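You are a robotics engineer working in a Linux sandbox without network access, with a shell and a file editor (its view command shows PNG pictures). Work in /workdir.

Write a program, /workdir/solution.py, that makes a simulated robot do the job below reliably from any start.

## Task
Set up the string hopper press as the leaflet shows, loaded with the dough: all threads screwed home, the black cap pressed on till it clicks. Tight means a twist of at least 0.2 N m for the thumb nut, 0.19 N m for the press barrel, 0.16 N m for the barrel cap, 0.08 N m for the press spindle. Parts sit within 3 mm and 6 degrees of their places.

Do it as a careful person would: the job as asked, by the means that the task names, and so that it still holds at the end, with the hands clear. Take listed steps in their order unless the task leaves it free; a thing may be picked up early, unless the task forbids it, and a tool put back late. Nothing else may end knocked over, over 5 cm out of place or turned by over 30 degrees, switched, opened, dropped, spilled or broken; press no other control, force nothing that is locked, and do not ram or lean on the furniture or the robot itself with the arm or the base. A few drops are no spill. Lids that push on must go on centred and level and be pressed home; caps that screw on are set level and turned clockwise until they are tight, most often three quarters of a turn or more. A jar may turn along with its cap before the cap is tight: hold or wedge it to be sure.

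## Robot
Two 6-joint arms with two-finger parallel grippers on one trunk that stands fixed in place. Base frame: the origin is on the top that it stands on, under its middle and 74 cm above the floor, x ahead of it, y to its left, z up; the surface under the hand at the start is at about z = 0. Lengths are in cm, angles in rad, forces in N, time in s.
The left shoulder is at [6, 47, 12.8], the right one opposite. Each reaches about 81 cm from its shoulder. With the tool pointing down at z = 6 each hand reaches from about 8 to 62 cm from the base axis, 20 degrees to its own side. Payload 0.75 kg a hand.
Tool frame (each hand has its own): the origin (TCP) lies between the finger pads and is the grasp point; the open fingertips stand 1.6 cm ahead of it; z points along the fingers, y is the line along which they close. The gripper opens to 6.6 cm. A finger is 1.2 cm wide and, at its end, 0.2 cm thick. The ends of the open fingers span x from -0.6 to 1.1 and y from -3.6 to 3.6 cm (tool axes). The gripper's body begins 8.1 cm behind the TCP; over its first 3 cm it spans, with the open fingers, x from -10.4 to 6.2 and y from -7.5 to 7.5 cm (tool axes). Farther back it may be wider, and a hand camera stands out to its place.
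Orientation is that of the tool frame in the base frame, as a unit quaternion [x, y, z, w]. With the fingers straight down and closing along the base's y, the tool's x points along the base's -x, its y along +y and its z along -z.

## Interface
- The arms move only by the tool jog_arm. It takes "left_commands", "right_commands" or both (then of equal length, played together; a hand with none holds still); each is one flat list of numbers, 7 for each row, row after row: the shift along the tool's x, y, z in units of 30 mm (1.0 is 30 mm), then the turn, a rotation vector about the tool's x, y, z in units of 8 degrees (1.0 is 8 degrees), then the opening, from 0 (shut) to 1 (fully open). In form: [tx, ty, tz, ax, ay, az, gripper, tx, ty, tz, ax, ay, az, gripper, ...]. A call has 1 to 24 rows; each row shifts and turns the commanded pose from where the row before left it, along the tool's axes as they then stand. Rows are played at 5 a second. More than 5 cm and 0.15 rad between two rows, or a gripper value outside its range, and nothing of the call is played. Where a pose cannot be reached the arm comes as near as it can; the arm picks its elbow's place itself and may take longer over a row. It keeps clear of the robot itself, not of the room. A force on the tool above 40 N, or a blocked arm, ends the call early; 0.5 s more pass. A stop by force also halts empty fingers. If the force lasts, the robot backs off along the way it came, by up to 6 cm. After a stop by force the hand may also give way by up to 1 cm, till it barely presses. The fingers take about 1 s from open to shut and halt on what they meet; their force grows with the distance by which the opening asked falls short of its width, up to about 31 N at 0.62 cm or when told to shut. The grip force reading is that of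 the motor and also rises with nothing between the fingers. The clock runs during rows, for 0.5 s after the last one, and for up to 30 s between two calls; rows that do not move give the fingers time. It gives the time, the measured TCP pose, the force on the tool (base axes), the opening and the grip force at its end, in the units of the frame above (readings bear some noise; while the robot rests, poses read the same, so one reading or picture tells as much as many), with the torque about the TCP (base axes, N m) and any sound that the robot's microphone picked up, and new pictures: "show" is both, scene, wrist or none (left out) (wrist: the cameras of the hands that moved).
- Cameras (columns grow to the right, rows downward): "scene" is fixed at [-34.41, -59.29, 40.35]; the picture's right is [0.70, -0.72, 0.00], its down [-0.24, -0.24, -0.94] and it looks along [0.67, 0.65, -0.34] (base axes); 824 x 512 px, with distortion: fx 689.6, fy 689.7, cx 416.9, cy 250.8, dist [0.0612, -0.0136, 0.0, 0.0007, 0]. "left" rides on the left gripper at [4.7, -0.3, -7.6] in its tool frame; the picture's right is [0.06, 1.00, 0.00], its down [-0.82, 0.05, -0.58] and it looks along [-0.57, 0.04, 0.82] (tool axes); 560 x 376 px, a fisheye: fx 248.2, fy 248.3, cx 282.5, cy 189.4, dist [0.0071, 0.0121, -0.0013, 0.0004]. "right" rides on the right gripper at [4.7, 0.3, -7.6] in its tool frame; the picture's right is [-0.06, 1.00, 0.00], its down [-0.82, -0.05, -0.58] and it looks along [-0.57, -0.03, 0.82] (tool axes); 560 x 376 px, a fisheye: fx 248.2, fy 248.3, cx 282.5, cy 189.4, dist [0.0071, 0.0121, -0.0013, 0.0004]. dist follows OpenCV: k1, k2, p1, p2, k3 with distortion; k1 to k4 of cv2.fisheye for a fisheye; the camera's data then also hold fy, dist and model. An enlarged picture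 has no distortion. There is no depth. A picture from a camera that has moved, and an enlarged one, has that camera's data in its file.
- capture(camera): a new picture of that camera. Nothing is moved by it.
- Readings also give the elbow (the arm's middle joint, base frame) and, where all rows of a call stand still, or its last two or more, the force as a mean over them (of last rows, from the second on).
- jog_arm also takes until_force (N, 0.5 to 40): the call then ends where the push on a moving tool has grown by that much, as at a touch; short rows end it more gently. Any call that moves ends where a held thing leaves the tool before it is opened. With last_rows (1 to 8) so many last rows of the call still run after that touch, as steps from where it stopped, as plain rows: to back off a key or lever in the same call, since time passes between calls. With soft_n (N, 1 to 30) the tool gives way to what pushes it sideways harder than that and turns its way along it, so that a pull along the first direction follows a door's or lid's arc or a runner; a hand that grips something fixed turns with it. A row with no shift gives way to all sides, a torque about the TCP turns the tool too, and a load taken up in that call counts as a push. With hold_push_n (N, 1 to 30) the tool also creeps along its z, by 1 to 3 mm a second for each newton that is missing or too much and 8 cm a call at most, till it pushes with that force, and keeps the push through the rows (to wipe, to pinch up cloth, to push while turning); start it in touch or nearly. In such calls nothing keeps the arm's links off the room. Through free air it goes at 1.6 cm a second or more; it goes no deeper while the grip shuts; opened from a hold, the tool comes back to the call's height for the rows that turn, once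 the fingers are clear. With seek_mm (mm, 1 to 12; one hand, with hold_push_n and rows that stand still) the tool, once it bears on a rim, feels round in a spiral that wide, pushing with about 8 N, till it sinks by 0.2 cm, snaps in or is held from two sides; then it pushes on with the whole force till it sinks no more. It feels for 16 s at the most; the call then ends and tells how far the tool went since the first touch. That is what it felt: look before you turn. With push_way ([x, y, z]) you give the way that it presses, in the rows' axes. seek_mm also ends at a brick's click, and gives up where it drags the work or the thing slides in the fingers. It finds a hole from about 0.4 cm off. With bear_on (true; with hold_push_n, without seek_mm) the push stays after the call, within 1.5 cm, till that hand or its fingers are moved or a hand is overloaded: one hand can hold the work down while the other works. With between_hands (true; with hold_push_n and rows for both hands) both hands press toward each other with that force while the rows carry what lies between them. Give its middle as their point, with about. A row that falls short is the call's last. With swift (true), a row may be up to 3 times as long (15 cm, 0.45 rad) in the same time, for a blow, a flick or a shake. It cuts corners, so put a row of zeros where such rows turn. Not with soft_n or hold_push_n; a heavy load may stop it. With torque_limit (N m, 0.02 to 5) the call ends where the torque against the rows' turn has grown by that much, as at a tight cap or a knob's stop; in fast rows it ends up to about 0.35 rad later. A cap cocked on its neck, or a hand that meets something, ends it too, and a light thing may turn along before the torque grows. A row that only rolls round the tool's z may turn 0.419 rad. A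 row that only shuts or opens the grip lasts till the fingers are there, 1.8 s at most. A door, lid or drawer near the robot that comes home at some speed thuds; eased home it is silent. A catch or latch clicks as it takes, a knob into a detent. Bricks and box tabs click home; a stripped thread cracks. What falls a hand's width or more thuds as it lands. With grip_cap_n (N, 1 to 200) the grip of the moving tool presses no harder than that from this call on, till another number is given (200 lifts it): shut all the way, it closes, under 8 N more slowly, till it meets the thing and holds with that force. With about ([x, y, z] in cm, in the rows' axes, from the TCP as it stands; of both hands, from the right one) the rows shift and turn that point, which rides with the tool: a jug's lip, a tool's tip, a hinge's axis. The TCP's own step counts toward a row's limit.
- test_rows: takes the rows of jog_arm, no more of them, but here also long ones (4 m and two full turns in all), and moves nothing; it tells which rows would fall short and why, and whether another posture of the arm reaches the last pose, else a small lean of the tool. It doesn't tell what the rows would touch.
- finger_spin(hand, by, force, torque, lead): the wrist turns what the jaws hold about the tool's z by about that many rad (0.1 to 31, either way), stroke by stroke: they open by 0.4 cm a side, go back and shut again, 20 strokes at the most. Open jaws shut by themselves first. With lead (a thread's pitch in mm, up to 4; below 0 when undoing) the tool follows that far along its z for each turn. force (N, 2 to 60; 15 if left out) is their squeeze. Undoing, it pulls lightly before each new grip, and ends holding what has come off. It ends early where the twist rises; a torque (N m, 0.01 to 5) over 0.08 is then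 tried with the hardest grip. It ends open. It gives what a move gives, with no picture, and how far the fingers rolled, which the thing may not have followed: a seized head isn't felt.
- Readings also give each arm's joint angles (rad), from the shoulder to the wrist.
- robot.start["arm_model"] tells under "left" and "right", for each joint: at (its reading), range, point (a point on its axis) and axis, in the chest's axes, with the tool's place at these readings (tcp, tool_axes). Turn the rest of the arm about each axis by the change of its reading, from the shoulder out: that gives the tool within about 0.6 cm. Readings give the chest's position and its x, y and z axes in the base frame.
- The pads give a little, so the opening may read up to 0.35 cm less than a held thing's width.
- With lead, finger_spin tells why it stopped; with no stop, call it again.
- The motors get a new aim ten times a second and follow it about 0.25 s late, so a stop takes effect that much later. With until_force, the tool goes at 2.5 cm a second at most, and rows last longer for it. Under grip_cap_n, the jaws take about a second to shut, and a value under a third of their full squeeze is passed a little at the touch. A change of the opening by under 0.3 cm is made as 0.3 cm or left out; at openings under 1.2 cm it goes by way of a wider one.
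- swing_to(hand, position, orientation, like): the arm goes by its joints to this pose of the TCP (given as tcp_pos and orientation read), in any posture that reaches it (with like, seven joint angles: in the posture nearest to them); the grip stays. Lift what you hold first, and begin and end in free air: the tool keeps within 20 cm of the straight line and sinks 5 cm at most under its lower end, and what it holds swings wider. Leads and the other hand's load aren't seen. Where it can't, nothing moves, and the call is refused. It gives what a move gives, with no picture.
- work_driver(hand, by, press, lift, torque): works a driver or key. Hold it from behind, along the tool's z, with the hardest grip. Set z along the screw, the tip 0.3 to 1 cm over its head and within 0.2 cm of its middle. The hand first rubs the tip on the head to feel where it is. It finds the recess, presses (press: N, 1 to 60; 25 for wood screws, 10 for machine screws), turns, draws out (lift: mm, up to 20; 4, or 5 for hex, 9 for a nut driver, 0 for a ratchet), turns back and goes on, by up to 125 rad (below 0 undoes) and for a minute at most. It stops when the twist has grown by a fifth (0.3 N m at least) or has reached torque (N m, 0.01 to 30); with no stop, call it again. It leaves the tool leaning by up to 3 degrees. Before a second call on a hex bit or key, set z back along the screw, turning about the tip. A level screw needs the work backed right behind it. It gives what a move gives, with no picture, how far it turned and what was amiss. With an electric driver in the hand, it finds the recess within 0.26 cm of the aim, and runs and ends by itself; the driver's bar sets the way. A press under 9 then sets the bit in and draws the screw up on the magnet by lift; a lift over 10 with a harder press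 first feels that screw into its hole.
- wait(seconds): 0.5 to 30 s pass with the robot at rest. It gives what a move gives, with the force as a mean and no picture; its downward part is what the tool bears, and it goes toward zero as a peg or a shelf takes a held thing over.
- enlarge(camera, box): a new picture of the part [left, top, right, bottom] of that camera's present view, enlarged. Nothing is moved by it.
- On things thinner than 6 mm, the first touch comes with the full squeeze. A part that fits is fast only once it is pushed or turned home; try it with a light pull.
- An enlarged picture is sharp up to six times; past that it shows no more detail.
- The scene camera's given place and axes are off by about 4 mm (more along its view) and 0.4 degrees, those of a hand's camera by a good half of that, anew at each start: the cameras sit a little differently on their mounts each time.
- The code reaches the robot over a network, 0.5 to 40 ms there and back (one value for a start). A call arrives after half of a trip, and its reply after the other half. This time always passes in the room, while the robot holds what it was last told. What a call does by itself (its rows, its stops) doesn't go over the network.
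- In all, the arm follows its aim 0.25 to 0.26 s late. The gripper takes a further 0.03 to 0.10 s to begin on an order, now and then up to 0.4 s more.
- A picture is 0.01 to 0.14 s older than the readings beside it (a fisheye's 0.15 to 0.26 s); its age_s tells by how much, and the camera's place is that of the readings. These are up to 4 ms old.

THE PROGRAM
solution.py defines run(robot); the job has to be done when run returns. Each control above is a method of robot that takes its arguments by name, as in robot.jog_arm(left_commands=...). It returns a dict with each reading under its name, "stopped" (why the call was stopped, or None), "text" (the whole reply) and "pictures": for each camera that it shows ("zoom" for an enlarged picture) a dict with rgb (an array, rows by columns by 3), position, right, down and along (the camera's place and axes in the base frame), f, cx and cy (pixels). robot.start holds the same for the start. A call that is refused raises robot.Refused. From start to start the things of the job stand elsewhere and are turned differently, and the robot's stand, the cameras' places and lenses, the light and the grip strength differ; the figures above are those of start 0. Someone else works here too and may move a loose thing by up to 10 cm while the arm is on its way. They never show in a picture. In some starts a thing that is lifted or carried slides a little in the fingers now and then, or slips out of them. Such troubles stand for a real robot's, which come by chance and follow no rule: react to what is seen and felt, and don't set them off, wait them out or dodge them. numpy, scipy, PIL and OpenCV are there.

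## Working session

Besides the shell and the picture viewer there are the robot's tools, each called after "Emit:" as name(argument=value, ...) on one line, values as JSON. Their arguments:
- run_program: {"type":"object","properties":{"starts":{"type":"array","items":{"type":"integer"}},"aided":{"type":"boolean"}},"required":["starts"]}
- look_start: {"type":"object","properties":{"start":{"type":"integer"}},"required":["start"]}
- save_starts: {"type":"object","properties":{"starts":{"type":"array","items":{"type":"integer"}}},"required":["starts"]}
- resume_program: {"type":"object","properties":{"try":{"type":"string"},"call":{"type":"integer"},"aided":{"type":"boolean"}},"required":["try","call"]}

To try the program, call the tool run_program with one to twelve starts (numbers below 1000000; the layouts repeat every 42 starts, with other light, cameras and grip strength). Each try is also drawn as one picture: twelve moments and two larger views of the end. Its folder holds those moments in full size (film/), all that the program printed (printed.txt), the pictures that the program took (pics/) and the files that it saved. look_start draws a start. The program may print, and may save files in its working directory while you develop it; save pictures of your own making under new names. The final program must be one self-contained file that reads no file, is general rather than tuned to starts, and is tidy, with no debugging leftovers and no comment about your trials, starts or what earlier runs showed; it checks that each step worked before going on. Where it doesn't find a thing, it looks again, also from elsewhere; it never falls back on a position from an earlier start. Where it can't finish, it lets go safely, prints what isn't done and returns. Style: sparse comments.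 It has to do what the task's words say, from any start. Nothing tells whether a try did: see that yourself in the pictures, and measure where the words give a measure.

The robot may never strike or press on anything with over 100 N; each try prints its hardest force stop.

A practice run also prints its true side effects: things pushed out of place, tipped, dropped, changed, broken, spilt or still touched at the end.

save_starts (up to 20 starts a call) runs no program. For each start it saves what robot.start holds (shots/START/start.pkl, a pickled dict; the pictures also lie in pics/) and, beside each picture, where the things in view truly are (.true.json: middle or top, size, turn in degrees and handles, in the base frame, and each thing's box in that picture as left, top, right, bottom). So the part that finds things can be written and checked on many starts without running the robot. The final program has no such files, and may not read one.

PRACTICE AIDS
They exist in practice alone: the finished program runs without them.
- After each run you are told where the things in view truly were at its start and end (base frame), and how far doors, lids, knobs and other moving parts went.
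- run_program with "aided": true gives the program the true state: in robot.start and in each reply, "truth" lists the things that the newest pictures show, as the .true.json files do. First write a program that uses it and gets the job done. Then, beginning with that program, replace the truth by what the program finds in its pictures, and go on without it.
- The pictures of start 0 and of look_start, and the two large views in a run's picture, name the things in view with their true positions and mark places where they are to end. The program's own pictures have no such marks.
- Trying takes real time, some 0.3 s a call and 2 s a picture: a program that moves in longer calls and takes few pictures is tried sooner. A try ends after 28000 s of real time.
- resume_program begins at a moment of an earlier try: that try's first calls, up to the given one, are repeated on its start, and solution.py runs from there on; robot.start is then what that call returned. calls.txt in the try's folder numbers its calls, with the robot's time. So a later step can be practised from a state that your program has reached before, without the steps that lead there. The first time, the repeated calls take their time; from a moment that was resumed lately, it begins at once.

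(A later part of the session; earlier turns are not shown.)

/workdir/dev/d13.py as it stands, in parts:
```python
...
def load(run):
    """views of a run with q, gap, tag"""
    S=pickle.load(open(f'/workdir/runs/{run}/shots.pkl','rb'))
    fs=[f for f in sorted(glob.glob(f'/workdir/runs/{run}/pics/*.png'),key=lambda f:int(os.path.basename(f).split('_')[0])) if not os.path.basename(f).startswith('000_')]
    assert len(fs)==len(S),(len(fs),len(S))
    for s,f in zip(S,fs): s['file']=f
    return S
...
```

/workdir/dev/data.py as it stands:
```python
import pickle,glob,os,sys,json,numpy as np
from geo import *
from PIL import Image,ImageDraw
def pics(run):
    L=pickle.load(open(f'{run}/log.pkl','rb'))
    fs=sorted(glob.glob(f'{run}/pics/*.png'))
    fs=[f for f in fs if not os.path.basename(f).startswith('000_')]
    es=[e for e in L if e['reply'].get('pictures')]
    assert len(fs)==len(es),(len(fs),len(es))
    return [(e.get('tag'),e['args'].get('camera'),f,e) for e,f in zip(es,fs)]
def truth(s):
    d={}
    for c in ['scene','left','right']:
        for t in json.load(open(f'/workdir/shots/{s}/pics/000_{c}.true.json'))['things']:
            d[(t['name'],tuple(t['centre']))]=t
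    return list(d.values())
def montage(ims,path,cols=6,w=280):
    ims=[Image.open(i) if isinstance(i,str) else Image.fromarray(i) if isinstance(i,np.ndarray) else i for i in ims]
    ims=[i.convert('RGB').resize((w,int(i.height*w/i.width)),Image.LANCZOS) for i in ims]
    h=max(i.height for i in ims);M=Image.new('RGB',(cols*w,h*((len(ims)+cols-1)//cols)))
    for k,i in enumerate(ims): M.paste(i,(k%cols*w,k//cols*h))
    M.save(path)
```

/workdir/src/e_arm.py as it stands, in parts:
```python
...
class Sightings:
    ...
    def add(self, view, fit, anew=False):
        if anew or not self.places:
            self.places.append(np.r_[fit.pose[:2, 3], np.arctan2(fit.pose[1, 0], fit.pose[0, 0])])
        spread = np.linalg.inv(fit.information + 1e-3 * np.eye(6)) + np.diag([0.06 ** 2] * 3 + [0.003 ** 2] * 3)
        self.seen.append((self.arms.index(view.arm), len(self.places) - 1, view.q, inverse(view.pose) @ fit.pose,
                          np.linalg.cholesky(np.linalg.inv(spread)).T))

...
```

```bash
cd /workdir && cat dev/drypatch.py dev/fake.py dev/dry.py dev/all.sh dev/selfc.py dev/m_self.py dev/why.py build.py dev/lib.py; ls runs; du -sh runs; df -h /workdir | tail -1
```

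```text
DUMP=False
def match(views,shape,guesses,*a,**k): return Fit(guesses[0],.9,200,np.eye(6)*100)
def refine(views,shape,pose,*a,**k): return Fit(pose,.9,200,np.eye(6)*100)
_note=note
def note(what,arm,*a):
    if what in('TROUBLE','relay'): _note(what,arm,*a)
Arm.sight_fingers=lambda s:True
Sightings.add=lambda s,v,f,anew=False:setattr(s,'last',f.pose)
Sightings.solve=lambda s:s.last
def true_pose(t):
    k=KINDS[t['name']];R=turn(Z*t['yaw']*DEG)
    if k=='base': return frame(R,[*t['centre'][:2],0])
    c=np.array(t['centre'],float)
    if t['tilt']>45: return frame(R@turn(X*t['tilt']*DEG),c-R@turn(X*t['tilt']*DEG)@SHAPES[k].middle)
    return frame(R,c-R@SHAPES[k].middle)
def _fb(s,near,yaws): s.room.set_base(true_pose(TRUTH['base'][0]));return []
Finder.find_base=_fb
def find_boards(views): return shift(*np.round((np.array(TRUTH['bridge'][0]['centre'][:2])-(46,37.5))/5)*5)
def _survey(s):
    for t in s.room.things.values():
        L=TRUTH.get(t.kind)
        if L: t.pose=true_pose(L[-1 if 'second' in t.name else 0]) if len(L)>('second' in t.name) else None
        if t.pose is None: t.pose=s.room.anchor@shift(30+5*('second' in t.name),30,.9);log('invented',t.name)
    for p in carry(s.room.anchor,np.c_[s.STATIONS,np.zeros(len(s.STATIONS))])[:4]:
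        arm,q=s.over(p,26)
        n=len(list(s.rolled(arm,q,np.array([2.1,0,-2.1])*np.sign(arm.q[5])))) if arm else 0
        if n<3: log('station',p,'rolls',n)
Finder.survey=_survey
def proposals(views,*a):
    if len(views)<2: log('study views',len(views))
    return []
def _look(s,t):
    if t.pose is None: raise Trouble('lost')
Finder.look_for=_look
_g=Arm.grip
def _grip(s,gap,force=None,rows=1):
    if gap==0:
        p=s.tool()[:3,3];t=min([t for t in NOW['job'].room.things.values() if t.pose is not None],key=lambda t:norm(carry(t.pose,(0,0,GRIPS[t.kind].height))-p)-4.4*(t.kind=='saucer' and t.seat is None));gap=GRIPS[t.kind].width if force!=200 else 1.6
    return _g(s,gap,force,rows)
Arm.grip=_grip
def _stroke(s,arm,sink):
    arm.roll(1-arm.q[5]);arm.line(moved(arm.tool(),-THREADS[arm.load.kind].length*Z));arm.load.turns+=20;return True
Hands.stroke=_stroke
Hands.tighten=lambda s,arm,t:True
Hands.press=lambda s,arm:None
from lib import *
class Fake:
    """kinematic stand-in: follows rows exactly, pictures are those of the start"""
    class Refused(Exception): pass
    def __init__(s,n):
        s.start=pickle.load(open(f'/workdir/shots/{n}/start.pkl','rb'));s.start['truth']=truth(n)
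        s.state=dict(s.start);s.t=0;s.calls=0;s.pictures=0
        s.k={h:Arm(s,h,[]) for h in('left','right')};s.cmd={h:a.tool() for h,a in s.k.items()}
    def put(s,h,M):
        a=s.k[h];q,ok=a.solve(M);lo,hi=a.play(q);q=a.q=np.clip(a.q,q-hi,q-lo);s.cmd[h]=M
        s.state[h+'_joint angles']=np.insert(q*a.signs,2,0);s.state[h+'_tcp_pos']=a.bare(q)[0][:3,3]
    def reply(s,**k): s.calls+=1;return {**s.state,'stopped':None,'text':'','time_s':s.t,**k}
    def jog_arm(s,left_commands=None,right_commands=None,**o):
        for h,c in(('left',left_commands),('right',right_commands)):
            if c is None: continue
            M=s.cmd[h]
            for r in np.reshape(c,(-1,7)): M=M@frame(turn(r[3:6]*8*DEG),r[:3]*3);s.t+=.2;s.put(h,M)
            s.state[h+'_finger_gap']=r[6]*6.6
        s.t+=.5;return s.reply()
    def swing_to(s,hand,position,orientation,like=None):
        s.put(hand,frame(Rotation.from_quat(orientation).as_matrix(),position));s.t+=.8;return s.reply()
    def capture(s,camera): s.pictures+=1;return s.reply(pictures={camera:s.start['pictures'][camera]})
    def enlarge(s,camera,box): s.pictures+=1;return s.reply(pictures={'zoom':s.start['pictures'][camera]})
def rig(n):
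    r=Fake(n);arms=[];arms+=[Arm(r,h,arms) for h in('left','right')];return r,arms,Room(arms)
import sys;sys.path.insert(0,'/workdir/dev')
from fake import *
os.makedirs('/tmp/w',exist_ok=True);os.chdir('/tmp/w')
for f in sorted(glob.glob('/workdir/src/*.py')): exec(compile(open(f).read(),f,'exec'))
for f in ['dev/aid.py','dev/drypatch.py']+sys.argv[2:]: exec(compile(open('/workdir/'+f).read(),f,'exec'))
for n in map(int,sys.argv[1].split(',')):
    LOG=open(f'/tmp/w/log{n}.txt','w',buffering=1);TRUTH.clear()
    r=Fake(n);t=time.time();run(r);print('start',n,'sim',round(r.t),'calls',r.calls,'pics',r.pictures,'cpu',round(time.time()-t,1),flush=True)
cd /workdir; L=${1:-0,1,2,3,4,5,6,7,8,9}; M=${2:-10,11,12,13,14,15,16,17,18,19}
python dev/dry.py $L > /tmp/d1.txt & python dev/dry.py $M > /tmp/d2.txt; wait
for n in $(echo $L,$M | tr , ' '); do grep -E -B1 "relay|TROUBLE|GAVE|Error|invented|station|study views" /tmp/w/log$n.txt | grep -v "^--" | sed "s/^ *[0-9]* #[0-9]* //; s/ cpu.*//; s/SAVED //" | cut -c1-70 | uniq | head -7 | tr '\n' '|' | sed "s/^./$n: &/; s/|$/\n/"; done
from fake import *
import re
r,arms,room=rig(0);A={a.hand:a for a in arms}
B=[];FREE=[]
for f in sorted(glob.glob('/workdir/runs/025_start*/probe.pkl')):
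    for h,P,q,t in pickle.load(open(f,'rb')):
        m=re.search(r"\(row (\d+): the arm would meet the robot's body; short by ([\d.]+) cm",t)
        a=A[h]
        if m:
            k=int(m[1])-2
            if k<1: continue
            s=min(float(m[2]),1);M=moved(P[k],s*(P[k-1,:3,3]-P[k,:3,3]));B.append((h,a.solve(M)[0]));FREE+=[(h,x) for x in q[:k][-3:]]
        elif 'every row' in t: FREE+=[(h,x) for x in q[-3:]]
def parts(h,q,balls):
    a=A[h];M,el,wr=a.bare(q);p=carry(M,balls[:,:3]);rr=balls[:,3]
    foot=room.trunk.distance(p,20.)-rr
    up=unit(el-a.shoulder);al=(p-a.shoulder)@up;arm=norm(cross(p-a.shoulder,up),axis=1)-rr-4+99*(al<0)+99*(rr<=1.2)
    return foot,arm,p
if __name__=='__main__':
    balls=hand_balls(6.6);out=[]
    for h,q in B:
        foot,arm,p=parts(h,q,balls);k=np.minimum(foot,arm).argmin();a=A[h]
        loc=(p[k]-a.shoulder*(1,1,0))@about_z(q[0]);out.append((min(foot[k],arm[k]),foot[k]<arm[k],*balls[k],*loc,q[1],q[2],q[4]))
    out=np.array(out);print(len(out),np.percentile(out[:,0],[0,5,25,50,75,95,100]))
    for key in sorted(set(map(tuple,out[:,1:6].round(1)))):
        s=(out[:,1:6].round(1)==key).all(1)
        if s.sum()>3: print(np.array(key),s.sum(),np.percentile(out[s,0],[0,50,90,100]).round(1),'at',out[s,6:9].mean(0).round(0))
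    c=np.array([min(x.min() for x in parts(h,q,balls)[:2]) for h,q in FREE]);print('free',np.percentile(c,[0,5,25,50]))
def run(robot):
    job=Job(robot);room=job.room;truth_room(room,robot.start['truth']);rng=np.random.default_rng(int(robot.start['left_tcp_pos'][0]*100));out=[]
    for a in job.arms: a.sync();job.park(a)
    arm=job.arms[0];here=arm.bare(arm.aim)[0];balls=hand_balls(6.6);t0=time.time()
    while len(out)<330:
        c=arm.shoulder*(1,1,0) if rng.random()<.75 else np.zeros(3)
        p=c+heading(rng.uniform(-2.0,.4) if c[1] else rng.uniform(-.3,2))*rng.uniform(8,24)+Z*rng.uniform(1,8)
        M=frame(downward(rng.uniform(0,6.3),rng.choice([0,0,15,30,45])*DEG,rng.uniform(0,6.3)),p)
        way=unit(Z+unit((p-c)*(1,1,0))*1.0);P=[moved(M,way*d) for d in [12,7]+list(np.arange(5,-.1,-.5))]
        q,ok=arm.solve(P)
        if not ok.all() or abs(np.diff(q,axis=0)).max()>.8: continue
        cl=room.clearance(arm,q,balls,room.trunk,8)
        if not(cl[-1]<2.5 and cl[1]>1): continue
        mid=[arm.bare(arm.aim+(q[0]-arm.aim)*s)[0] for s in np.linspace(0,1,9)[1:-1]]
        rows=[];h=here
        for N in mid+P:
            s=inverse(h)@N;rows+=[*(s[:3,3]/3),*(turn_vector(s)/(8*DEG)),1.0];h=N
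        try: r=robot.test_rows(left_commands=rows)
        except robot.Refused as e: log(e);out.append(None);continue
        out.append((np.array(P),q,r['text']))
    pickle.dump(out,open('self.pkl','wb'));print(time.time()-t0)
def _why(s,thing,goal,leans,lift):
    h=s.hands;room=s.room
    print(' ',thing.name,thing.middle().round(1),'axis',thing.pose[:3,2],'anchor',room.anchor[:2,3],'goal',goal[:3,3].round(1),'near',[(t.name,round(norm(t.middle()-thing.middle()),1)) for t in room.things.values() if t is not thing and t.pose is not None and norm(t.middle()-thing.middle())<8])
    for arm in s.arms:
        out=[]
        for lean in ALL_LEANS:
            F,_=grasps(thing.kind,[lean]);c=h.costs(arm,thing.pose@F,3.)[1];ok=np.flatnonzero(np.isfinite(c))
            if len(ok):
                so=room.solids([thing])
                out.append('%d:%d own%.1f hand%.1f all%.1f'%(lean,len(ok),max(h.room_for(arm,thing.pose@F[k],thing.kind,thing.solid(),False) for k in ok),max(h.room_for(arm,thing.pose@F[k],thing.kind,so,False) for k in ok),max(h.room_for(arm,thing.pose@F[k],thing.kind,so) for k in ok)))
        print('   ',arm.hand,out[:12],'end',[l for l in leans if np.isfinite(h.ease(arm,thing,goal,l,lift))])
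    if thing.name in os.environ.get("WHO",thing.name): raise SystemExit
    return _rl(s,thing,goal,leans,lift)
_rl=Job.relay;Job.relay=_why
import glob,sys
def text(skip=()):
    return ''.join(open(f).read() for f in sorted(glob.glob('/workdir/src/*.py')) if not any(s in f for s in skip))
if __name__=='__main__':
    t=text()
    for extra in sys.argv[1:]: t+='\n\n'+open(extra).read()
    open('/workdir/solution.py','w').write(t); compile(t,'solution.py','exec'); print(len(t.splitlines()),'lines')
import sys,glob,json,pickle,os,time
for _f in sorted(glob.glob('/workdir/src/*.py')): exec(compile(open(_f).read(),_f,'exec'),globals())
from PIL import Image
np.set_printoptions(precision=3,suppress=True,linewidth=200)
from data import pics,truth,montage
def loadpic(path):
    path=path.replace('.png','').replace('.json','')
    d=json.load(open(path+'.json')); d['rgb']=np.array(Image.open(path+'.png').convert('RGB')); return d
def draw(view,items,scale=1,gain=1.0,mask=True):
    im=np.clip(view.rgb*gain,0,255).astype(np.uint8).copy()
    if mask: im[view.free==0]=im[view.free==0]//2+np.array([0,0,60],np.uint8)
    if scale!=1: im=cv2.resize(im,None,fx=scale,fy=scale,interpolation=cv2.INTER_CUBIC)
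    cols=[(0,255,0),(0,255,255),(255,0,255),(255,0,0),(60,120,255)]
    for k,it in enumerate(items):
        _,px,nr,co,_=outline(view,it[0],it[1],4.0/scale*1.5,it[2] if len(it)>2 else None)
        for u in (px+.5)*scale-.5: cv2.circle(im,tuple(int(round(x*16)) for x in u),12,cols[k%5],-1,cv2.LINE_AA,4)
    return im
def label(im,t):
    cv2.putText(im,t,(4,18),cv2.FONT_HERSHEY_SIMPLEX,.6,(0,0,0),3); cv2.putText(im,t,(4,18),cv2.FONT_HERSHEY_SIMPLEX,.6,(255,255,255),1); return im
def readpose(r,h): return frame(Rotation.from_quat(r[h+'_orientation']).as_matrix(),r[h+'_tcp_pos'])
def darkmask(v):
    d=(cv2.GaussianBlur(v.rgb,(0,0),1.5).astype(int)); m=((d.max(2)<75)&(d[...,0]-d[...,2]<14)).astype(np.uint8)
    m=cv2.morphologyEx(m,cv2.MORPH_OPEN,np.ones((5,5),np.uint8))
    n,l,st,_=cv2.connectedComponentsWithStats(m)
    m=np.isin(l,[i for i in range(1,n) if st[i,4]>1500]).astype(np.uint8)
    v.free=1-cv2.dilate(m,np.ones((7,7),np.uint8))
def truepose(t):
    return frame(turn(Z*t['yaw']*DEG),[t['centre'][0],t['centre'][1],t['foot_top_z'][0]])
001_start0
003_start0
005_start1
005_start14
005_start19
005_start4
005_start7
005_start8
006_start3
007_start3
008_start16
008_start17
008_start5
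008_start8
009_start0
009_start19
009_start8
010_start0
010_start5
010_start8
011_start8
012_start12
012_start17
012_start2
012_start3
012_start7
012_start8
013_start17
013_start2
013_start3
013_start7
013_start8
014_start13
014_start2
014_start3
015_start3
016_start13
016_start2
016_start3
017_start2
018_start2
019_start2
020_start2
021_start13
021_start2
021_start3
022_start13
022_start3
022_start8
023_start0
023_start1
023_start11
023_start12
023_start15
023_start4
023_start5
023_start9
024_start0
024_start1
024_start11
024_start15
024_start5
024_start9
025_start0
025_start1
025_start2
4.0G	runs
/dev/vda        252G  5.7G   76G   7% /
```

```bash
cd /workdir && grep -h -B2 -A3 "body" runs/024_start{1,5,15}/log.txt | cut -c1-220 | head -90
```

```text
 1396 #1049 SAVED dough cpu 143 rss 399
 1410 #1057 study dough r 0.73 n285 [-0.15  0.3   0.05] [ 0.  -0.   0.1] ERR [0.76 0.01 0.26] tilt 88/89
 1418 #1060   !!  ["right hand out of reach, approached as far as the arm can: row 14 (row 14: the arm would meet the robot's body; short by 0.9 cm and 0.035 rad)"]
 1418 #1060 TROUBLE the right arm was stopped: out of reach
 1420 #1063   !! stopped in row 3 (right hand): the arm was blocked (arm near the robot's body); the comman ["right hand out of reach, approached as far as the arm can: row 3 (row 3: the arm would meet the robot's body; 
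 1423 #1066   !! stopped in row 3 (right hand): the arm was blocked (arm near the robot's body); the comman []
 1423 #1066 TROUBLE the right arm was stopped: stopped in row 3 (right hand): the arm was blocked (arm near the robot's body); the
 1456 #1094 found dough 1.62 [ 17. -36.   2.] ERR [ 0.83 -0.1   0.27] tilt 89/89
 1456 #1094 looks 7 cpu 148
 1472 #1103 study dough r 0.63 n266 [-0.01  0.19 -0.01] [-3.4  1.7  0.7] ERR [0.82 0.07 0.33] tilt 88/89
 1484 #1107   !!  ["right hand out of reach, approached as far as the arm can: row 14 (row 14: the arm would meet the robot's body; short by 1.0 cm and 0.035 rad)"]
 1484 #1107 TROUBLE the right arm was stopped: out of reach
 1487 #1110   !! stopped in row 2 (right hand): the arm was blocked (arm near the robot's body); the comman []
 1489 #1113   !! stopped in row 3 (right hand): the arm was blocked (arm near the robot's body); the comman []
 1489 #1113 TROUBLE the right arm was stopped: stopped in row 3 (right hand): the arm was blocked (arm near the robot's body); the
 1522 #1139 found dough 1.59 [ 17. -36.   2.] ERR [ 0.9  -0.11  0.22] tilt 92/89
 1522 #1139 looks 5 cpu 153
 1538 #1148 study dough r 0.79 n265 [-0.1   0.17  0.09] [-0.  -0.   0.2] ERR [0.8  0.07 0.32] tilt 92/89
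 1550 #1152   !!  ["right hand out of reach, approached as far as the arm can: row 14 (row 14: the arm would meet the robot's body; short by 1.3 cm and 0.052 rad)"]
 1550 #1152 TROUBLE the right arm was stopped: out of reach
 1553 #1155   !! stopped in row 2 (right hand): the arm was blocked (arm near the robot's body); the comman []
 1555 #1158   !! stopped in row 2 (right hand): the arm was blocked (arm near the robot's body); the comman []
 1555 #1158 TROUBLE the right arm was stopped: stopped in row 2 (right hand): the arm was blocked (arm near the robot's body); the
 1558 #1161   !! stopped in row 3 (right hand): the arm was blocked (arm near the robot's body); the comman []
 1558 #1161 TROUBLE the right arm was stopped: stopped in row 3 (right hand): the arm was blocked (arm near the robot's body); the
 1590 #1187 found dough 1.57 [ 17. -36.   2.] ERR [ 0.91 -0.1   0.24] tilt 92/89
 1590 #1187 looks 5 cpu 158
 1606 #1196 study dough r 0.82 n269 [ 4.71  0.04 -0.06] [  -3.9 -179.4   10.7] ERR [0.82 0.05 0.32] tilt 88/89
 1619 #1200   !!  ["right hand out of reach, approached as far as the arm can: row 14 (row 14: the arm would meet the robot's body; short by 1.0 cm and 0.052 rad)"]
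 1619 #1200 TROUBLE the right arm was stopped: out of reach
 1619 #1200 GAVE UP the right arm was stopped: out of reach
--
  346 #227 SAVED ribbon disc cpu 80 rss 393
  359 #235 study ribbon disc l 0.79 n622 [ 0.37 -0.1   0.16] [ 0.2 -0.1 -0.2] ERR [0.41 0.06 0.11] tilt 0/0 dyaw -0
  372 #239   !!  ["left hand out of reach, approached as far as the arm can: row 14 (row 14: the arm would meet the robot's body; short by 0.5 cm and 0.017 rad)"]
  372 #239 TROUBLE the left arm was stopped: out of reach
  383 #248 study ribbon disc l 0.77 n596 [-0.07 -0.02  0.08] [-0.8 -0.1  0.1] ERR [0.34 0.05 0.18] tilt 0/0 dyaw -0
  393 #253 ribbon disc l 0.92 n480 [ 0.01  0.08 -0.12] [0.4 0.1 0. ] ERR [0.35 0.12 0.06] tilt 0/0 dyaw 0
  394 #254   !!  ["left hand out of reach, approached as far as the arm can: row 2 (row 2: the arm would meet the robot's body; short by 1.0 cm and 0.0 rad)"]
  394 #254 TROUBLE the left arm was stopped: out of reach
  405 #263 study ribbon disc l 0.78 n660 [-0.   -0.07  0.04] [ 0.1 -0.   0.2] ERR [0.35 0.05 0.11] tilt 0/0 dyaw 0
  415 #266   !!  ["left hand out of reach, approached as far as the arm can: row 22 (row 22: the arm would meet the robot's body; short by 1.3 cm and 0.087 rad)"]
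  415 #266 TROUBLE the left arm was stopped: out of reach
  426 #275 study ribbon disc l 0.83 n664 [0.07 0.03 0.01] [0.  0.  0.2] ERR [0.42 0.08 0.12] tilt 0/0 dyaw 0
  436 #278   !!  ["left hand out of reach, approached as far as the arm can: row 22 (row 22: the arm would meet the robot's body; short by 1.2 cm and 0.087 rad)"]
  436 #278 TROUBLE the left arm was stopped: out of reach
  441 #284   !!  ["left hand out of reach, approached as far as the arm can: row 4 (row 4: the arm would meet the robot's body; short by 0.0 cm and 0.105 rad)"]
  471 #307 found ribbon disc 1.75 [15. 37.  1.] ERR [0.33 0.03 0.08] tilt 1/0 dyaw 0
  471 #307 looks 2 cpu 88
  488 #316 study ribbon disc l 0.64 n582 [0.07 0.06 0.06] [ 0.  -0.6 -0.5] ERR [0.4  0.09 0.14] tilt 0/0 dyaw -0
  502 #320   !!  ["left hand out of reach, approached as far as the arm can: row 22 (row 22: the arm would meet the robot's body; short by 1.1 cm and 0.087 rad)"]
  502 #320 TROUBLE the left arm was stopped: out of reach
  514 #329 study ribbon disc l 0.75 n658 [ 0.03 -0.04  0.  ] [0.2 0.1 0.5] ERR [0.43 0.04 0.14] tilt 0/0 dyaw 0
  524 #332   !!  ["left hand out of reach, approached as far as the arm can: row 22 (row 22: the arm would meet the robot's body; short by 1.0 cm and 0.07 rad)"]
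  524 #332 TROUBLE the left arm was stopped: out of reach
  528 #338   !!  ["left hand out of reach, approached as far as the arm can: row 5 (row 5: the arm would meet the robot's body; short by 0.0 cm and 0.087 rad)"]
  559 #361 found ribbon disc 1.75 [15. 37.  1.] ERR [0.27 0.06 0.08] tilt 1/0 dyaw 0
  559 #361 looks 2 cpu 93
  576 #370 study ribbon disc l 0.80 n613 [0.12 0.01 0.01] [ 0.2 -0.4 -0.1] ERR [0.39 0.07 0.1 ] tilt 0/0 dyaw 0
  587 #374   !!  ["left hand out of reach, approached as far as the arm can: row 14 (row 14: the arm would meet the robot's body; short by 0.3 cm and 0.017 rad)"]
  587 #374 TROUBLE the left arm was stopped: out of reach
  598 #383 study ribbon disc l 0.81 n593 [-0.04  0.01  0.02] [-0.2 -0.3 -0.4] ERR [0.35 0.08 0.12] tilt 0/0 dyaw -0
  609 #386   !!  ["left hand out of reach, approached as far as the arm can: row 22 (row 22: the arm would meet the robot's body; short by 1.1 cm and 0.087 rad)"]
  609 #386 TROUBLE the left arm was stopped: out of reach
  609 #386 GAVE UP the left arm was stopped: out of reach
--
  407 #277 found ribbon disc 1.85 [ 0. 34.  1.] ERR [0.42 0.35 0.06] tilt 0/0 dyaw -0
  407 #277 looks 5 cpu 102
  427 #284   !!  ["left hand out of reach, approached as far as the arm can: row 2 (row 2: the arm would meet the robot's body; short by 0.9 cm and 0.0 rad)"]
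  427 #284 TROUBLE the left arm was stopped: out of reach
  430 #287   !!  ["left hand out of reach, approached as far as the arm can: row 1 (row 1: the arm would meet the robot's body; short by 0.4 cm and 0.052 rad)"]
  460 #314 found ribbon disc 1.77 [ 0. 34.  1.] ERR [0.35 0.34 0.02] tilt 1/0 dyaw -1
  460 #314 looks 6 cpu 108
  479 #321   !!  ["left hand out of reach, approached as far as the arm can: row 7 (row 7: the arm would meet the robot's body; short by 0.1 cm and 0.052 rad)"]
  479 #321 TROUBLE the left arm was stopped: out of reach
  481 #323 TROUBLE swing_to was refused: it found no way there; nothing moved
  482 #324 TROUBLE swing_to was refused: it found no way there; nothing moved
```

```bash
cd /workdir && python - <<'E'
import pickle,glob,collections,re
T=[]
for f in sorted(glob.glob('runs/025_start*/probe.pkl')):
    T+=[t for h,P,q,t in pickle.load(open(f,'rb'))]
print(len(T))
seen=set()
for t in T:
    k=re.sub(r'[\d.]+','#',t)
    if k not in seen and len(seen)<9: seen.add(k);print(t[:700]);print('--')
E
cat dev/m_probe.py; cat runs/025_start0/log.txt | tail -3; head -c 1500 runs/025_start0/calls.txt; tail -n 3 runs/025_start0/calls.txt | cut -c1-300
```

```text
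780
left hand would fall short: row 21, 22, 23 (row 21: the arm would meet the robot's body; short by 0.9 cm and 0.0 rad; no clear posture reaches the last pose from here)
--
every row is in reach
--
left hand would fall short: row 14, 15, 16, 17, 18, 19, 20, 21, 22, 23 (row 14: the arm would meet the robot's body; short by 0.9 cm and 0.0 rad; no clear posture reaches the last pose from here)
--
left hand would fall short: row 19, 20, 21, 22, 23 (row 19: the arm would meet the robot's body; short by 0.6 cm and 0.0 rad; no clear posture reaches the last pose from here; it does with the tool turned by [0.175, 0.175, 0.454] rad about the base axes)
--
left hand would fall short: row 16, 17, 18, 19, 20, 21, 22, 23 (row 16: the arm would meet the robot's body; short by 1.1 cm and 0.0 rad; no clear posture reaches the last pose from here)
--
left hand would fall short: row 15, 16, 17, 18, 19, 20, 21, 22, 23 (row 15: the arm would meet the robot's body; short by 1.1 cm and 0.0 rad; no clear posture reaches the last pose from here)
--
left hand would fall short: row 17, 18, 19, 20, 21, 22, 23 (row 17: the arm would meet the robot's body; short by 1.0 cm and 0.0 rad; no clear posture reaches the last pose from here)
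--
left hand would fall short: row 19, 20, 21, 22, 23 (row 19: the arm would meet the robot's body; short by 0.9 cm and 0.0 rad; no clear posture reaches the last pose from here)
--
left hand would fall short: row 18, 19, 20, 21, 22, 23 (row 18: the arm would meet the robot's body; short by 0.5 cm and 0.0 rad; no clear posture reaches the last pose from here)
--
def run(robot):
    import pickle
    arms=[];arms+=[Arm(robot,h,arms) for h in('left','right')];room=Room(arms);rng=np.random.default_rng(int(abs(robot.start['left_tcp_pos'][0])*100));out=[]
    arm=arms[int(abs(robot.start['left_tcp_pos'][0])*100)%2]
    room.make_way(None);arm.sync();here=arm.bare(arm.aim)[0]
    def row(A,B):
        s=inverse(A)@B;return [*(s[:3,3]/3),*(turn_vector(s)/(8*DEG)),1.0]
    n=0
    while len(out)<260:
        a=-arm.side*rng.uniform(0,130)*DEG;R=downward(rng.uniform(0,7),rng.choice([0,0,15,30,45,55,70])*DEG,rng.uniform(0,7));z=rng.choice([1.5,2.5,4,6,9,12,16,22,30])
        P=np.array([frame(R,arm.shoulder*(1,1,0)+r*heading(a)+z*Z) for r in np.arange(30,8.5,-1.)])
        q,ok=arm.solve(P)
        if not ok[:6].all() or abs(q[0,5]-arm.q[5])>2.9 or abs(np.diff(q[:6],axis=0)).max()>.3: continue
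        k=np.argmin(np.r_[ok,False]);P=P[:k];q=q[:k]
        mid=arm.bare((arm.q+q[0])/2)[0];Q=[here,mid,*P]
        try: r=robot.test_rows(**{arm.hand+'_commands':np.ravel([row(A,B) for A,B in zip(Q,Q[1:])]).tolist()})
        except robot.Refused as e: r=dict(text='REFUSED '+str(e))
        out.append((arm.hand,P,q,r['text']))
        pickle.dump(out,open('probe.pkl','wb'))
1 0.8 s swing_to
2 4.5 s jog_arm
3 5.2 s swing_to
4 7.6 s jog_arm
5 7.6 s test_rows
6 7.6 s test_rows
7 7.6 s test_rows
8 7.6 s test_rows
9 7.6 s test_rows
10 7.7 s test_rows
11 7.7 s test_rows
12 7.7 s test_rows
13 7.7 s test_rows
14 7.7 s test_rows
15 7.7 s test_rows
16 7.8 s test_rows
17 7.8 s test_rows
18 7.8 s test_rows
19 7.8 s test_rows
20 7.8 s test_rows
21 7.8 s test_rows
22 7.8 s test_rows
23 7.8 s test_rows
24 7.8 s test_rows
25 7.9 s test_rows
26 7.9 s test_rows
27 7.9 s test_rows
28 7.9 s test_rows
29 7.9 s test_rows
30 8.0 s test_rows
31 8.0 s test_rows
32 8.0 s test_rows
33 8.0 s test_rows
34 8.0 s test_rows
35 8.0 s test_rows
36 8.0 s test_rows
37 8.1 s test_rows
38 8.1 s test_rows
39 8.1 s test_rows
40 8.1 s test_rows
41 8.1 s test_rows
42 8.1 s test_rows
43 8.1 s test_rows
44 8.2 s test_rows
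45 8.2 s test_rows
46 8.2 s test_rows
47 8.2 s test_rows
48 8.2 s test_rows
49 8.2 s test_rows
50 8.2 s test_rows
51 8.3 s test_rows
52 8.3 s test_rows
53 8.3 s test_rows
54 8.3 s test_rows
55 8.3 s test_rows
56 8.3 s test_rows
57 8.4 s test_rows
58 8.4 s test_rows
59 8.4 s test_rows
60 8.4 s test_rows
61 8.4 s test_rows
62 8.4 s test_rows
63 8.4 s test_rows
64 8.5 s test_rows
65 8.5 s test_rows
66 8.5 s test_rows
67 8.5 s test_rows
68 8.5 s test_rows
69 8.5 s test_rows
70 8.6 s test_rows
71 8.6 s test_rows
72 8.6 s test_rows
73 8.6 s test_rows
74 8.6 s test_rows
75 8.6 s test_rows
76 8.7 s test_rows
77 8.7 s test_rows
78 8.7 s test_rows
79 8.7 s test_rows
80 8.7 s test_262 11.7 s test_rows
263 11.7 s test_rows
264 11.7 s test_rows
```

```bash
cd /workdir && for s in 0 1 11 9; do echo == $s; grep -E "steel disc|mate" runs/024_start$s/log.txt | grep -v "SAVED\|=====" | cut -c1-170 | head -40; done
```

```text
== 0
  197 #158 found steel disc 1.33 [ 27. -34.   2.] ERR [-0.22 -0.56  0.13] tilt 1/0
  386 #261 mate l 0.86 n291 [0.05 0.02 0.03] [-0.  0.  0.] 
  404 #280 mate l 0.85 n252 [-0.    0.05 -0.03] [0.1 0.  0.1] 
  445 #308 mate l 0.76 n451 [0.   0.02 0.09] [ 0.  -0.  -0.1] 
  457 #320 mate l 0.68 n653 [-0.03  0.    0.06] [-0.1 -0.  -0. ] 
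  496 #347 mate l 0.88 n252 [ 0.    0.08 -0.07] [-0.   0.1 -0.2] 
  513 #364 mate l 0.55 n458 [-0.03 -0.02  0.22] [ 0.  -0.   0.1] 
  564 #401 mate l 0.64 n500 [-0.01  0.05 -0.12] [-0.1 -0.   0. ] 
  579 #414 mate l 0.42 n891 [ 0.05 -0.01  0.06] [0.1 0.1 0.3] 
  620 #440 mate l 0.66 n133 [0.12 0.01 0.03] [-0. -0.  0.] 
  640 #461 mate l 0.45 n623 [-0.02 -0.11 -0.01] [0.1 0.  0.6] 
  682 #492 mate l 0.66 n85 [-0.04 -0.12  0.04] [-0.1  0.1 -0.3] 
  828 #619 mate l 0.45 n583 [-0.03 -0.04  0.03] [-0.2  0.2  0.4] 
  862 #643 mate l 0.61 n168 [-0.04  0.02  0.06] [ 0.1  0.1 -0.3] 
 1002 #761 mate l 0.44 n483 [-0.01 -0.09 -0.04] [-0.2 -0.   0.2] 
 1019 #770 study steel disc r 0.64 n489 [0.   0.21 0.17] [ 0.5  0.5 -0.2] ERR [-0.21 -0.36  0.3 ] tilt 1/0
 1032 #776 steel disc r 0.81 n401 [-0.08 -0.01 -0.1 ] [0.9 0.2 0. ] ERR [-0.29 -0.38  0.2 ] tilt 0/0
 1042 #785 held steel disc r 0.81 n372 [0.02 0.02 0.01] [ 0.1 -0.3  0.2] 
 1042 #785 held steel disc r 0.81 n372 [0.02 0.02 0.01] [ 0.1 -0.3  0.1] 
 1047 #789 mate r 0.60 n519 [0.01 0.03 0.04] [0.  0.  0.1] 
 1047 #790 held steel disc r 0.69 n476 [-0.01 -0.   -0.01] [-0.1  0.4 -0. ] 
 1047 #790 held steel disc r 0.69 n476 [-0.01 -0.   -0.01] [-0.1  0.4 -0. ] 
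 1058 #801 held steel disc r 0.72 n479 [ 0.01  0.   -0.01] [-0.1  0.  -0. ] 
 1058 #801 held steel disc r 0.72 n479 [ 0.01 -0.   -0.01] [-0.1  0.  -0. ] 
 1064 #808 mate r 0.39 n1003 [ 0.02 -0.04  0.09] [-0.1  0.   0.1] 
 1064 #808 seat steel disc r 0.77 n460 [-0.06 -0.02  0.11] [-0.2  0.1 -0. ] ERR [ 0.23 -0.29  0.1 ] tilt 1/0
 1181 #896 mate r 0.82 n327 [0.05 0.01 0.25] [-0.  0. -0.] 
 1198 #917 mate r 0.79 n311 [ 0.06 -0.07  0.04] [-0.  0. -0.] 
 1211 #930 mate r 0.41 n1212 [-0.01 -0.01  0.07] [-0.2 -0.1  0.2] 
 1256 #961 mate r 0.63 n339 [ 0.    0.12 -0.03] [-0.  -0.1 -0.1] 
 1286 #988 mate r 0.46 n482 [ 0.02 -0.03 -0.02] [ 0.  -0.1 -0.3] 
 1384 #1066 mate l 0.39 n1194 [ 0.05 -0.03 -0.02] [-0.  -0.   0.2] 
 1428 #1097 mate r 0.58 n640 [ 0.08 -0.05  0.16] [-0.  -0.5  0. ] 
 1452 #1121 mate r 0.49 n1074 [0.02 0.07 0.12] [-0.1 -0.   0.2] 
 1500 #1151 mate r 0.61 n554 [ 0.02 -0.03  0.06] [ 0.   0.2 -0. ] 
 1594 #1236 mate r 0.43 n1218 [-0.1  -0.01  0.05] [ 0.1 -0.   0.4] 
 1750 #1334 mate r 0.58 n332 [0.06 0.02 0.19] [-0. -0.  0.] 
 1768 #1353 mate r 0.51 n938 [ 0.03 -0.04  0.05] [-0.1 -0.   0.3] 
 1901 #1460 mate l 0.43 n1268 [ 0.04 -0.04  0.01] [-0.3 -0.1  0.4] 
 1944 #1487 mate r 0.33 n171 [-0.08  0.02  0.05] [ 0.  -0.1  0.4] 
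== 1
  200 #157 found steel disc 1.49 [ 35. -45.   2.] ERR [1.07 0.36 0.12] tilt 28/28
  337 #223 mate l 0.73 n322 [-0.   -0.    0.08] [-0.   0.  -0.1] 
  351 #238 mate l 0.78 n272 [0.03 0.03 0.12] [-0.  0. -0.] 
  396 #267 mate l 0.77 n440 [ 0.01 -0.    0.06] [-0.1 -0.1 -0.3] 
  409 #282 mate l 0.57 n608 [ 0.05 -0.09  0.08] [-0.2  0.   0.1] 
  456 #310 mate l 0.78 n439 [-0.01 -0.02  0.07] [ 0.  -0.1 -0.3] 
  468 #323 mate l 0.70 n633 [ 0.01 -0.03  0.08] [-0.1 -0.   0.1] 
  506 #349 mate l 0.79 n351 [ 0.05 -0.04 -0.  ] [ 0.1 -0.   0. ] 
  526 #370 mate l 0.64 n279 [ 0.04 -0.01  0.08] [ 0.  -0.   0.1] 
  568 #398 mate l 0.79 n518 [-0.07 -0.03  0.06] [-0.1  0.1  0.1] 
  720 #496 mate l 0.63 n643 [0.03 0.01 0.01] [ 0.1 -0.   0. ] 
  741 #517 mate l 0.55 n528 [-0.02  0.1   0.07] [-0.2 -0.  -0.2] 
  778 #541 mate l 0.68 n129 [-0.01 -0.19  0.09] [-0.   0.1 -0.5] 
  803 #568 mate l 0.52 n701 [-0.   -0.05  0.1 ] [-0.   0.1 -0.1] 
  847 #604 mate l 0.48 n43 [ 0.24 -0.27  0.02] [-0.  0.  0.] 
  865 #623 mate l 0.57 n274 [ 0.06 -0.08  0.05] [ 0.4  0.  -0.3] 
 1015 #744 mate l 0.50 n356 [-0.03 -0.07 -0.02] [0.1 0.1 0.6] 
 1101 #802 mate l 0.59 n83 [ 0.01 -0.07  0.08] [ 0.1  0.  -0.2] 
 1121 #823 mate l 0.64 n237 [ 0.06 -0.02  0.04] [-0.2  0.2  0.3] 
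 1291 #972 mate r 0.53 n335 [ 0.1  -0.07  0.08] [-0.1 -0.1  0.7] 
 1304 #980 study steel disc r 0.36 n522 [-0.14 -0.29 -0.17] [-28.5  -1.2  -0.4] ERR [0.92 0.33 0.01] tilt 0/28
 1338 #1006 found steel disc 1.12 [ 34. -45.   1.] ERR [ 0.77  0.34 -0.01] tilt 1/28
 1354 #1015 study steel disc r 0.62 n483 [0.1  0.29 0.08] [28.7  2.4 -3.5] ERR [0.89 0.37 0.02] tilt 28/28
 1366 #1021 steel disc r 0.76 n445 [-0.03 -0.01 -0.05] [ 0.8 -0.5 -0.3] ERR [ 0.86  0.36 -0.03] tilt 29/28
 1376 #1030 held steel disc r 0.71 n426 [0.17 0.   0.05] [-2.2  4.6  2.2] 
 1376 #1030 held steel disc r 0.72 n425 [0.17 0.   0.05] [-2.3  4.7  1. ] 
 1382 #1034 mate r 0.59 n607 [ 0.02 -0.02  0.04] [0.  0.  0.1] 
 1382 #1035 held steel disc r 0.73 n448 [-0.    0.    0.04] [ 0.1  0.  -0.1] 
 1382 #1035 held steel disc r 0.73 n448 [-0.    0.    0.04] [ 0.1  0.  -0. ] 
 1390 #1042 held steel disc r 0.76 n449 [ 0.  0. -0.] [-0.  0.  0.] 
 1390 #1042 held steel disc r 0.76 n450 [ 0. -0. -0.] [0.  0.1 0.2] 
 1396 #1049 mate r 0.41 n1396 [-0.    0.02  0.09] [-0.2  0.2  0.3] 
 1396 #1049 seat steel disc r 0.80 n393 [ 0.03 -0.04  0.01] [ 0.   0.5 -0. ] ERR [0.34 0.19 0.16] tilt 0/0
== 11
  186 #150 found steel disc 1.39 [ 20. -12.   2.] ERR [0.09 0.07 0.41] tilt 19/19
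  315 #210 mate l 0.84 n344 [-0.03  0.03  0.04] [-0.1  0.1  0.1] 
  329 #226 mate l 0.75 n278 [-0.06 -0.    0.03] [-0.   0.   0.1] 
  363 #251 mate l 0.78 n499 [0.03 0.07 0.04] [ 0.1 -0.   0.1] 
  375 #264 mate l 0.63 n568 [ 0.02  0.03 -0.  ] [0.  0.  0.2] 
  412 #290 mate l 0.82 n345 [ 0.   -0.02  0.  ] [ 0.  -0.  -0.1] 
  425 #304 mate l 0.61 n367 [ 0.01 -0.03  0.  ] [-0.1  0.1  0.4] 
  533 #377 mate l 0.67 n572 [-0.07 -0.03  0.02] [ 0.1  0.  -0. ] 
  546 #390 mate l 0.63 n523 [-0.03 -0.03  0.04] [-0.   0.1 -0.1] 
  583 #416 mate l 0.57 n157 [ 0.04 -0.06  0.08] [ 0.1 -0.1  0.4] 
  605 #440 mate l 0.52 n746 [ 0.03 -0.02 -0.02] [ 0.   0.1 -0. ] 
  704 #512 mate l 0.54 n92 [ 0.01 -0.04  0.12] [0.1 0.2 0.3] 
  849 #640 mate l 0.69 n328 [ 0.01 -0.03  0.08] [-0.1 -0.2  0.2] 
  884 #668 mate l 0.50 n40 [ 0.   -0.04 -0.01] [-0. -0.  0.] 
 1025 #792 mate l 0.57 n231 [ 0.03 -0.02  0.08] [-0.1 -0.   0.1] 
 1043 #801 study steel disc r 0.44 n461 [-0.27  0.11 -0.16] [ 7.5 12.7  0.6] ERR [-0.06  0.11  0.27] tilt 10/19
 1057 #807 steel disc r 0.82 n399 [ 0.18 -0.06 -0.05] [ -6.6 -12.4  -1.9] ERR [0.01 0.11 0.2 ] tilt 19/19
 1064 #814 held steel disc r 0.77 n405 [0.01 0.01 0.02] [ 0.2 -0.6  0. ] 
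 1064 #814 held steel disc r 0.77 n405 [0.01 0.01 0.02] [ 0.2 -0.6  0. ] 
 1068 #818 mate r 0.70 n501 [0.04 0.01 0.04] [-0.   0.  -0.1] 
 1068 #819 held steel disc r 0.70 n390 [-0.01 -0.    0.01] [ 0.1 -0.1  0. ] 
 1068 #819 held steel disc r 0.36 n394 [0.09 0.01 0.12] [  1.5 -12.8   1.7] 
 1080 #832 held steel disc r 0.62 n390 [0. 0. 0.] [0.1 0.  0. ] 
 1080 #832 held steel disc r 0.62 n390 [0. 0. 0.] [ 0.1  0.  -0. ] 
 1087 #839 mate r 0.46 n814 [0.08 0.   0.13] [-0.2  0.1 -0.2] 
 1087 #839 seat steel disc r 0.32 n408 [-0.18  0.45  0.5 ] [3.5 1.1 0.1] ERR [-0.06  0.43  0.52] tilt 4/0
 1087 #839 TROUBLE the steel disc does not sit right
 1105 #848 study steel disc l 0.52 n446 [ 0.12 -0.22 -0.45] [ 3.8 -1.6 51. ] ERR [0.08 0.19 0.07] tilt 6/0
 1119 #854 steel disc r 0.47 n370 [ 0.05 -0.3   0.04] [ 0.9 -2.4 -0.3] ERR [ 0.11 -0.11  0.11] tilt 6/0
 1129 #864 TROUBLE the fingers missed the steel disc
 1148 #874 study steel disc l 0.64 n465 [-0.01  0.2   0.15] [-6.  -0.3 -0.1] ERR [0.1  0.15 0.27] tilt 1/0
 1163 #880 steel disc r 0.36 n438 [-0.06  0.36  0.58] [-0.2 -1.2  0. ] ERR [0.03 0.51 0.85] tilt 0/0
 1163 #880 TROUBLE the steel disc is not where it was
 1180 #889 study steel disc l 0.41 n464 [-0.08  0.21 -0.05] [ 0.2 -1.  -0.1] ERR [0.   0.35 0.21] tilt 0/0
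 1194 #895 steel disc r 0.34 n432 [-0.    0.13  0.66] [-0.4 -0.2  0. ] ERR [-0.    0.49  0.87] tilt 0/0
 1194 #895 TROUBLE the steel disc is not where it was
 1212 #904 study steel disc l 0.49 n440 [-0.    0.01  0.09] [19.3 10.7  0.4] ERR [0.1  0.19 0.26] tilt 22/0
 1226 #910 steel disc r 0.30 n365 [-0.07 -0.08 -0.02] [ 4.8  2.5 -0.1] ERR [0.05 0.06 0.22] tilt 28/0
 1226 #910 TROUBLE the steel disc is not where it was
 1243 #919 study steel disc l 0.61 n457 [ 0.06 -0.18 -0.02] [-19.4  -8.5   0.2] ERR [0.08 0.18 0.28] tilt 3/0
== 9
  189 #153 found steel disc 1.52 [25. -9.  2.] ERR [-0.64 -0.36  0.05] tilt 0/0
  321 #212 mate l 0.83 n368 [-0.02  0.04 -0.09] [0.  0.  0.1] 
  340 #232 mate l 0.80 n442 [-0.03 -0.04  0.03] [ 0. -0.  0.] 
  376 #256 mate l 0.73 n494 [-0.02  0.    0.04] [ 0.  0. -0.] 
  395 #277 mate l 0.62 n570 [-0.03 -0.02  0.04] [-0.  0.  0.] 
  439 #304 mate l 0.80 n517 [-0.06  0.02  0.08] [-0.  -0.1 -0.2] 
  451 #316 mate l 0.55 n685 [-0.01  0.    0.09] [-0.  -0.  -0.3] 
  495 #344 mate l 0.77 n359 [ 0.01 -0.03  0.01] [-0.  0.  0.] 
  510 #359 mate l 0.74 n372 [-0.04 -0.04  0.03] [0.  0.1 0.1] 
  553 #388 mate l 0.69 n554 [-0.04  0.01 -0.06] [-0.   0.1 -0.2] 
  567 #402 mate l 0.46 n994 [-0.02 -0.01  0.06] [-0.1 -0.   0.1] 
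  603 #428 mate l 0.56 n143 [-0.02  0.05  0.  ] [0.  0.  0.1] 
  621 #447 mate l 0.43 n635 [0.02 0.04 0.03] [-0.   0.   0.3] 
  683 #492 mate l 0.46 n75 [0.05 0.04 0.02] [-0. -0. -0.] 
  702 #512 mate l 0.58 n370 [-0.03  0.1   0.08] [ 0.   0.1 -0.3] 
  709 #517 mate l 0.42 n813 [0.01 0.04 0.05] [-0.3 -0.4  0.7] 
  714 #521 mate l 0.59 n475 [-0.09 -0.03  0.14] [ 0.2 -0.   0.1] 
  862 #644 found steel disc 1.50 [25. -9.  2.] ERR [-0.58 -0.28  0.04] tilt 0/0
 1221 #854 mate l 0.29 n112 [ 0.04  0.1  -0.04] [ 0.  -0.   0.1] 
 1235 #869 mate l 0.25 n71 [-0.04  0.17 -0.06] [ 0.1  0.1 -0.3] 
```

```bash
cd /workdir && cat dev/mont.py; python dev/mont.py 3 500 024_start11:801,839,880,904,919 024_start1:980
```

```text
import sys,glob;sys.path.insert(0,'/workdir/dev')
from data import montage
# usage: mont.py cols width file...   (run:NN = fit picture at call NN, run:pNN = program picture)
fs=[]
for a in sys.argv[3:]:
    if ':' in a:
        r,ns=a.split(':')
        for n in ns.split(','):
            if n[0]=='p': fs.append(sorted(glob.glob(f'/workdir/runs/{r}/pics/*.png'),key=lambda f:int(f.split('/')[-1].split('_')[0]))[int(n[1:])])
            else: fs.append(f'/workdir/runs/{r}/fit_{int(n):04d}.jpg')
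    else: fs.append(a)
montage(fs,'/tmp/m.png',int(sys.argv[1]),int(sys.argv[2]))
```

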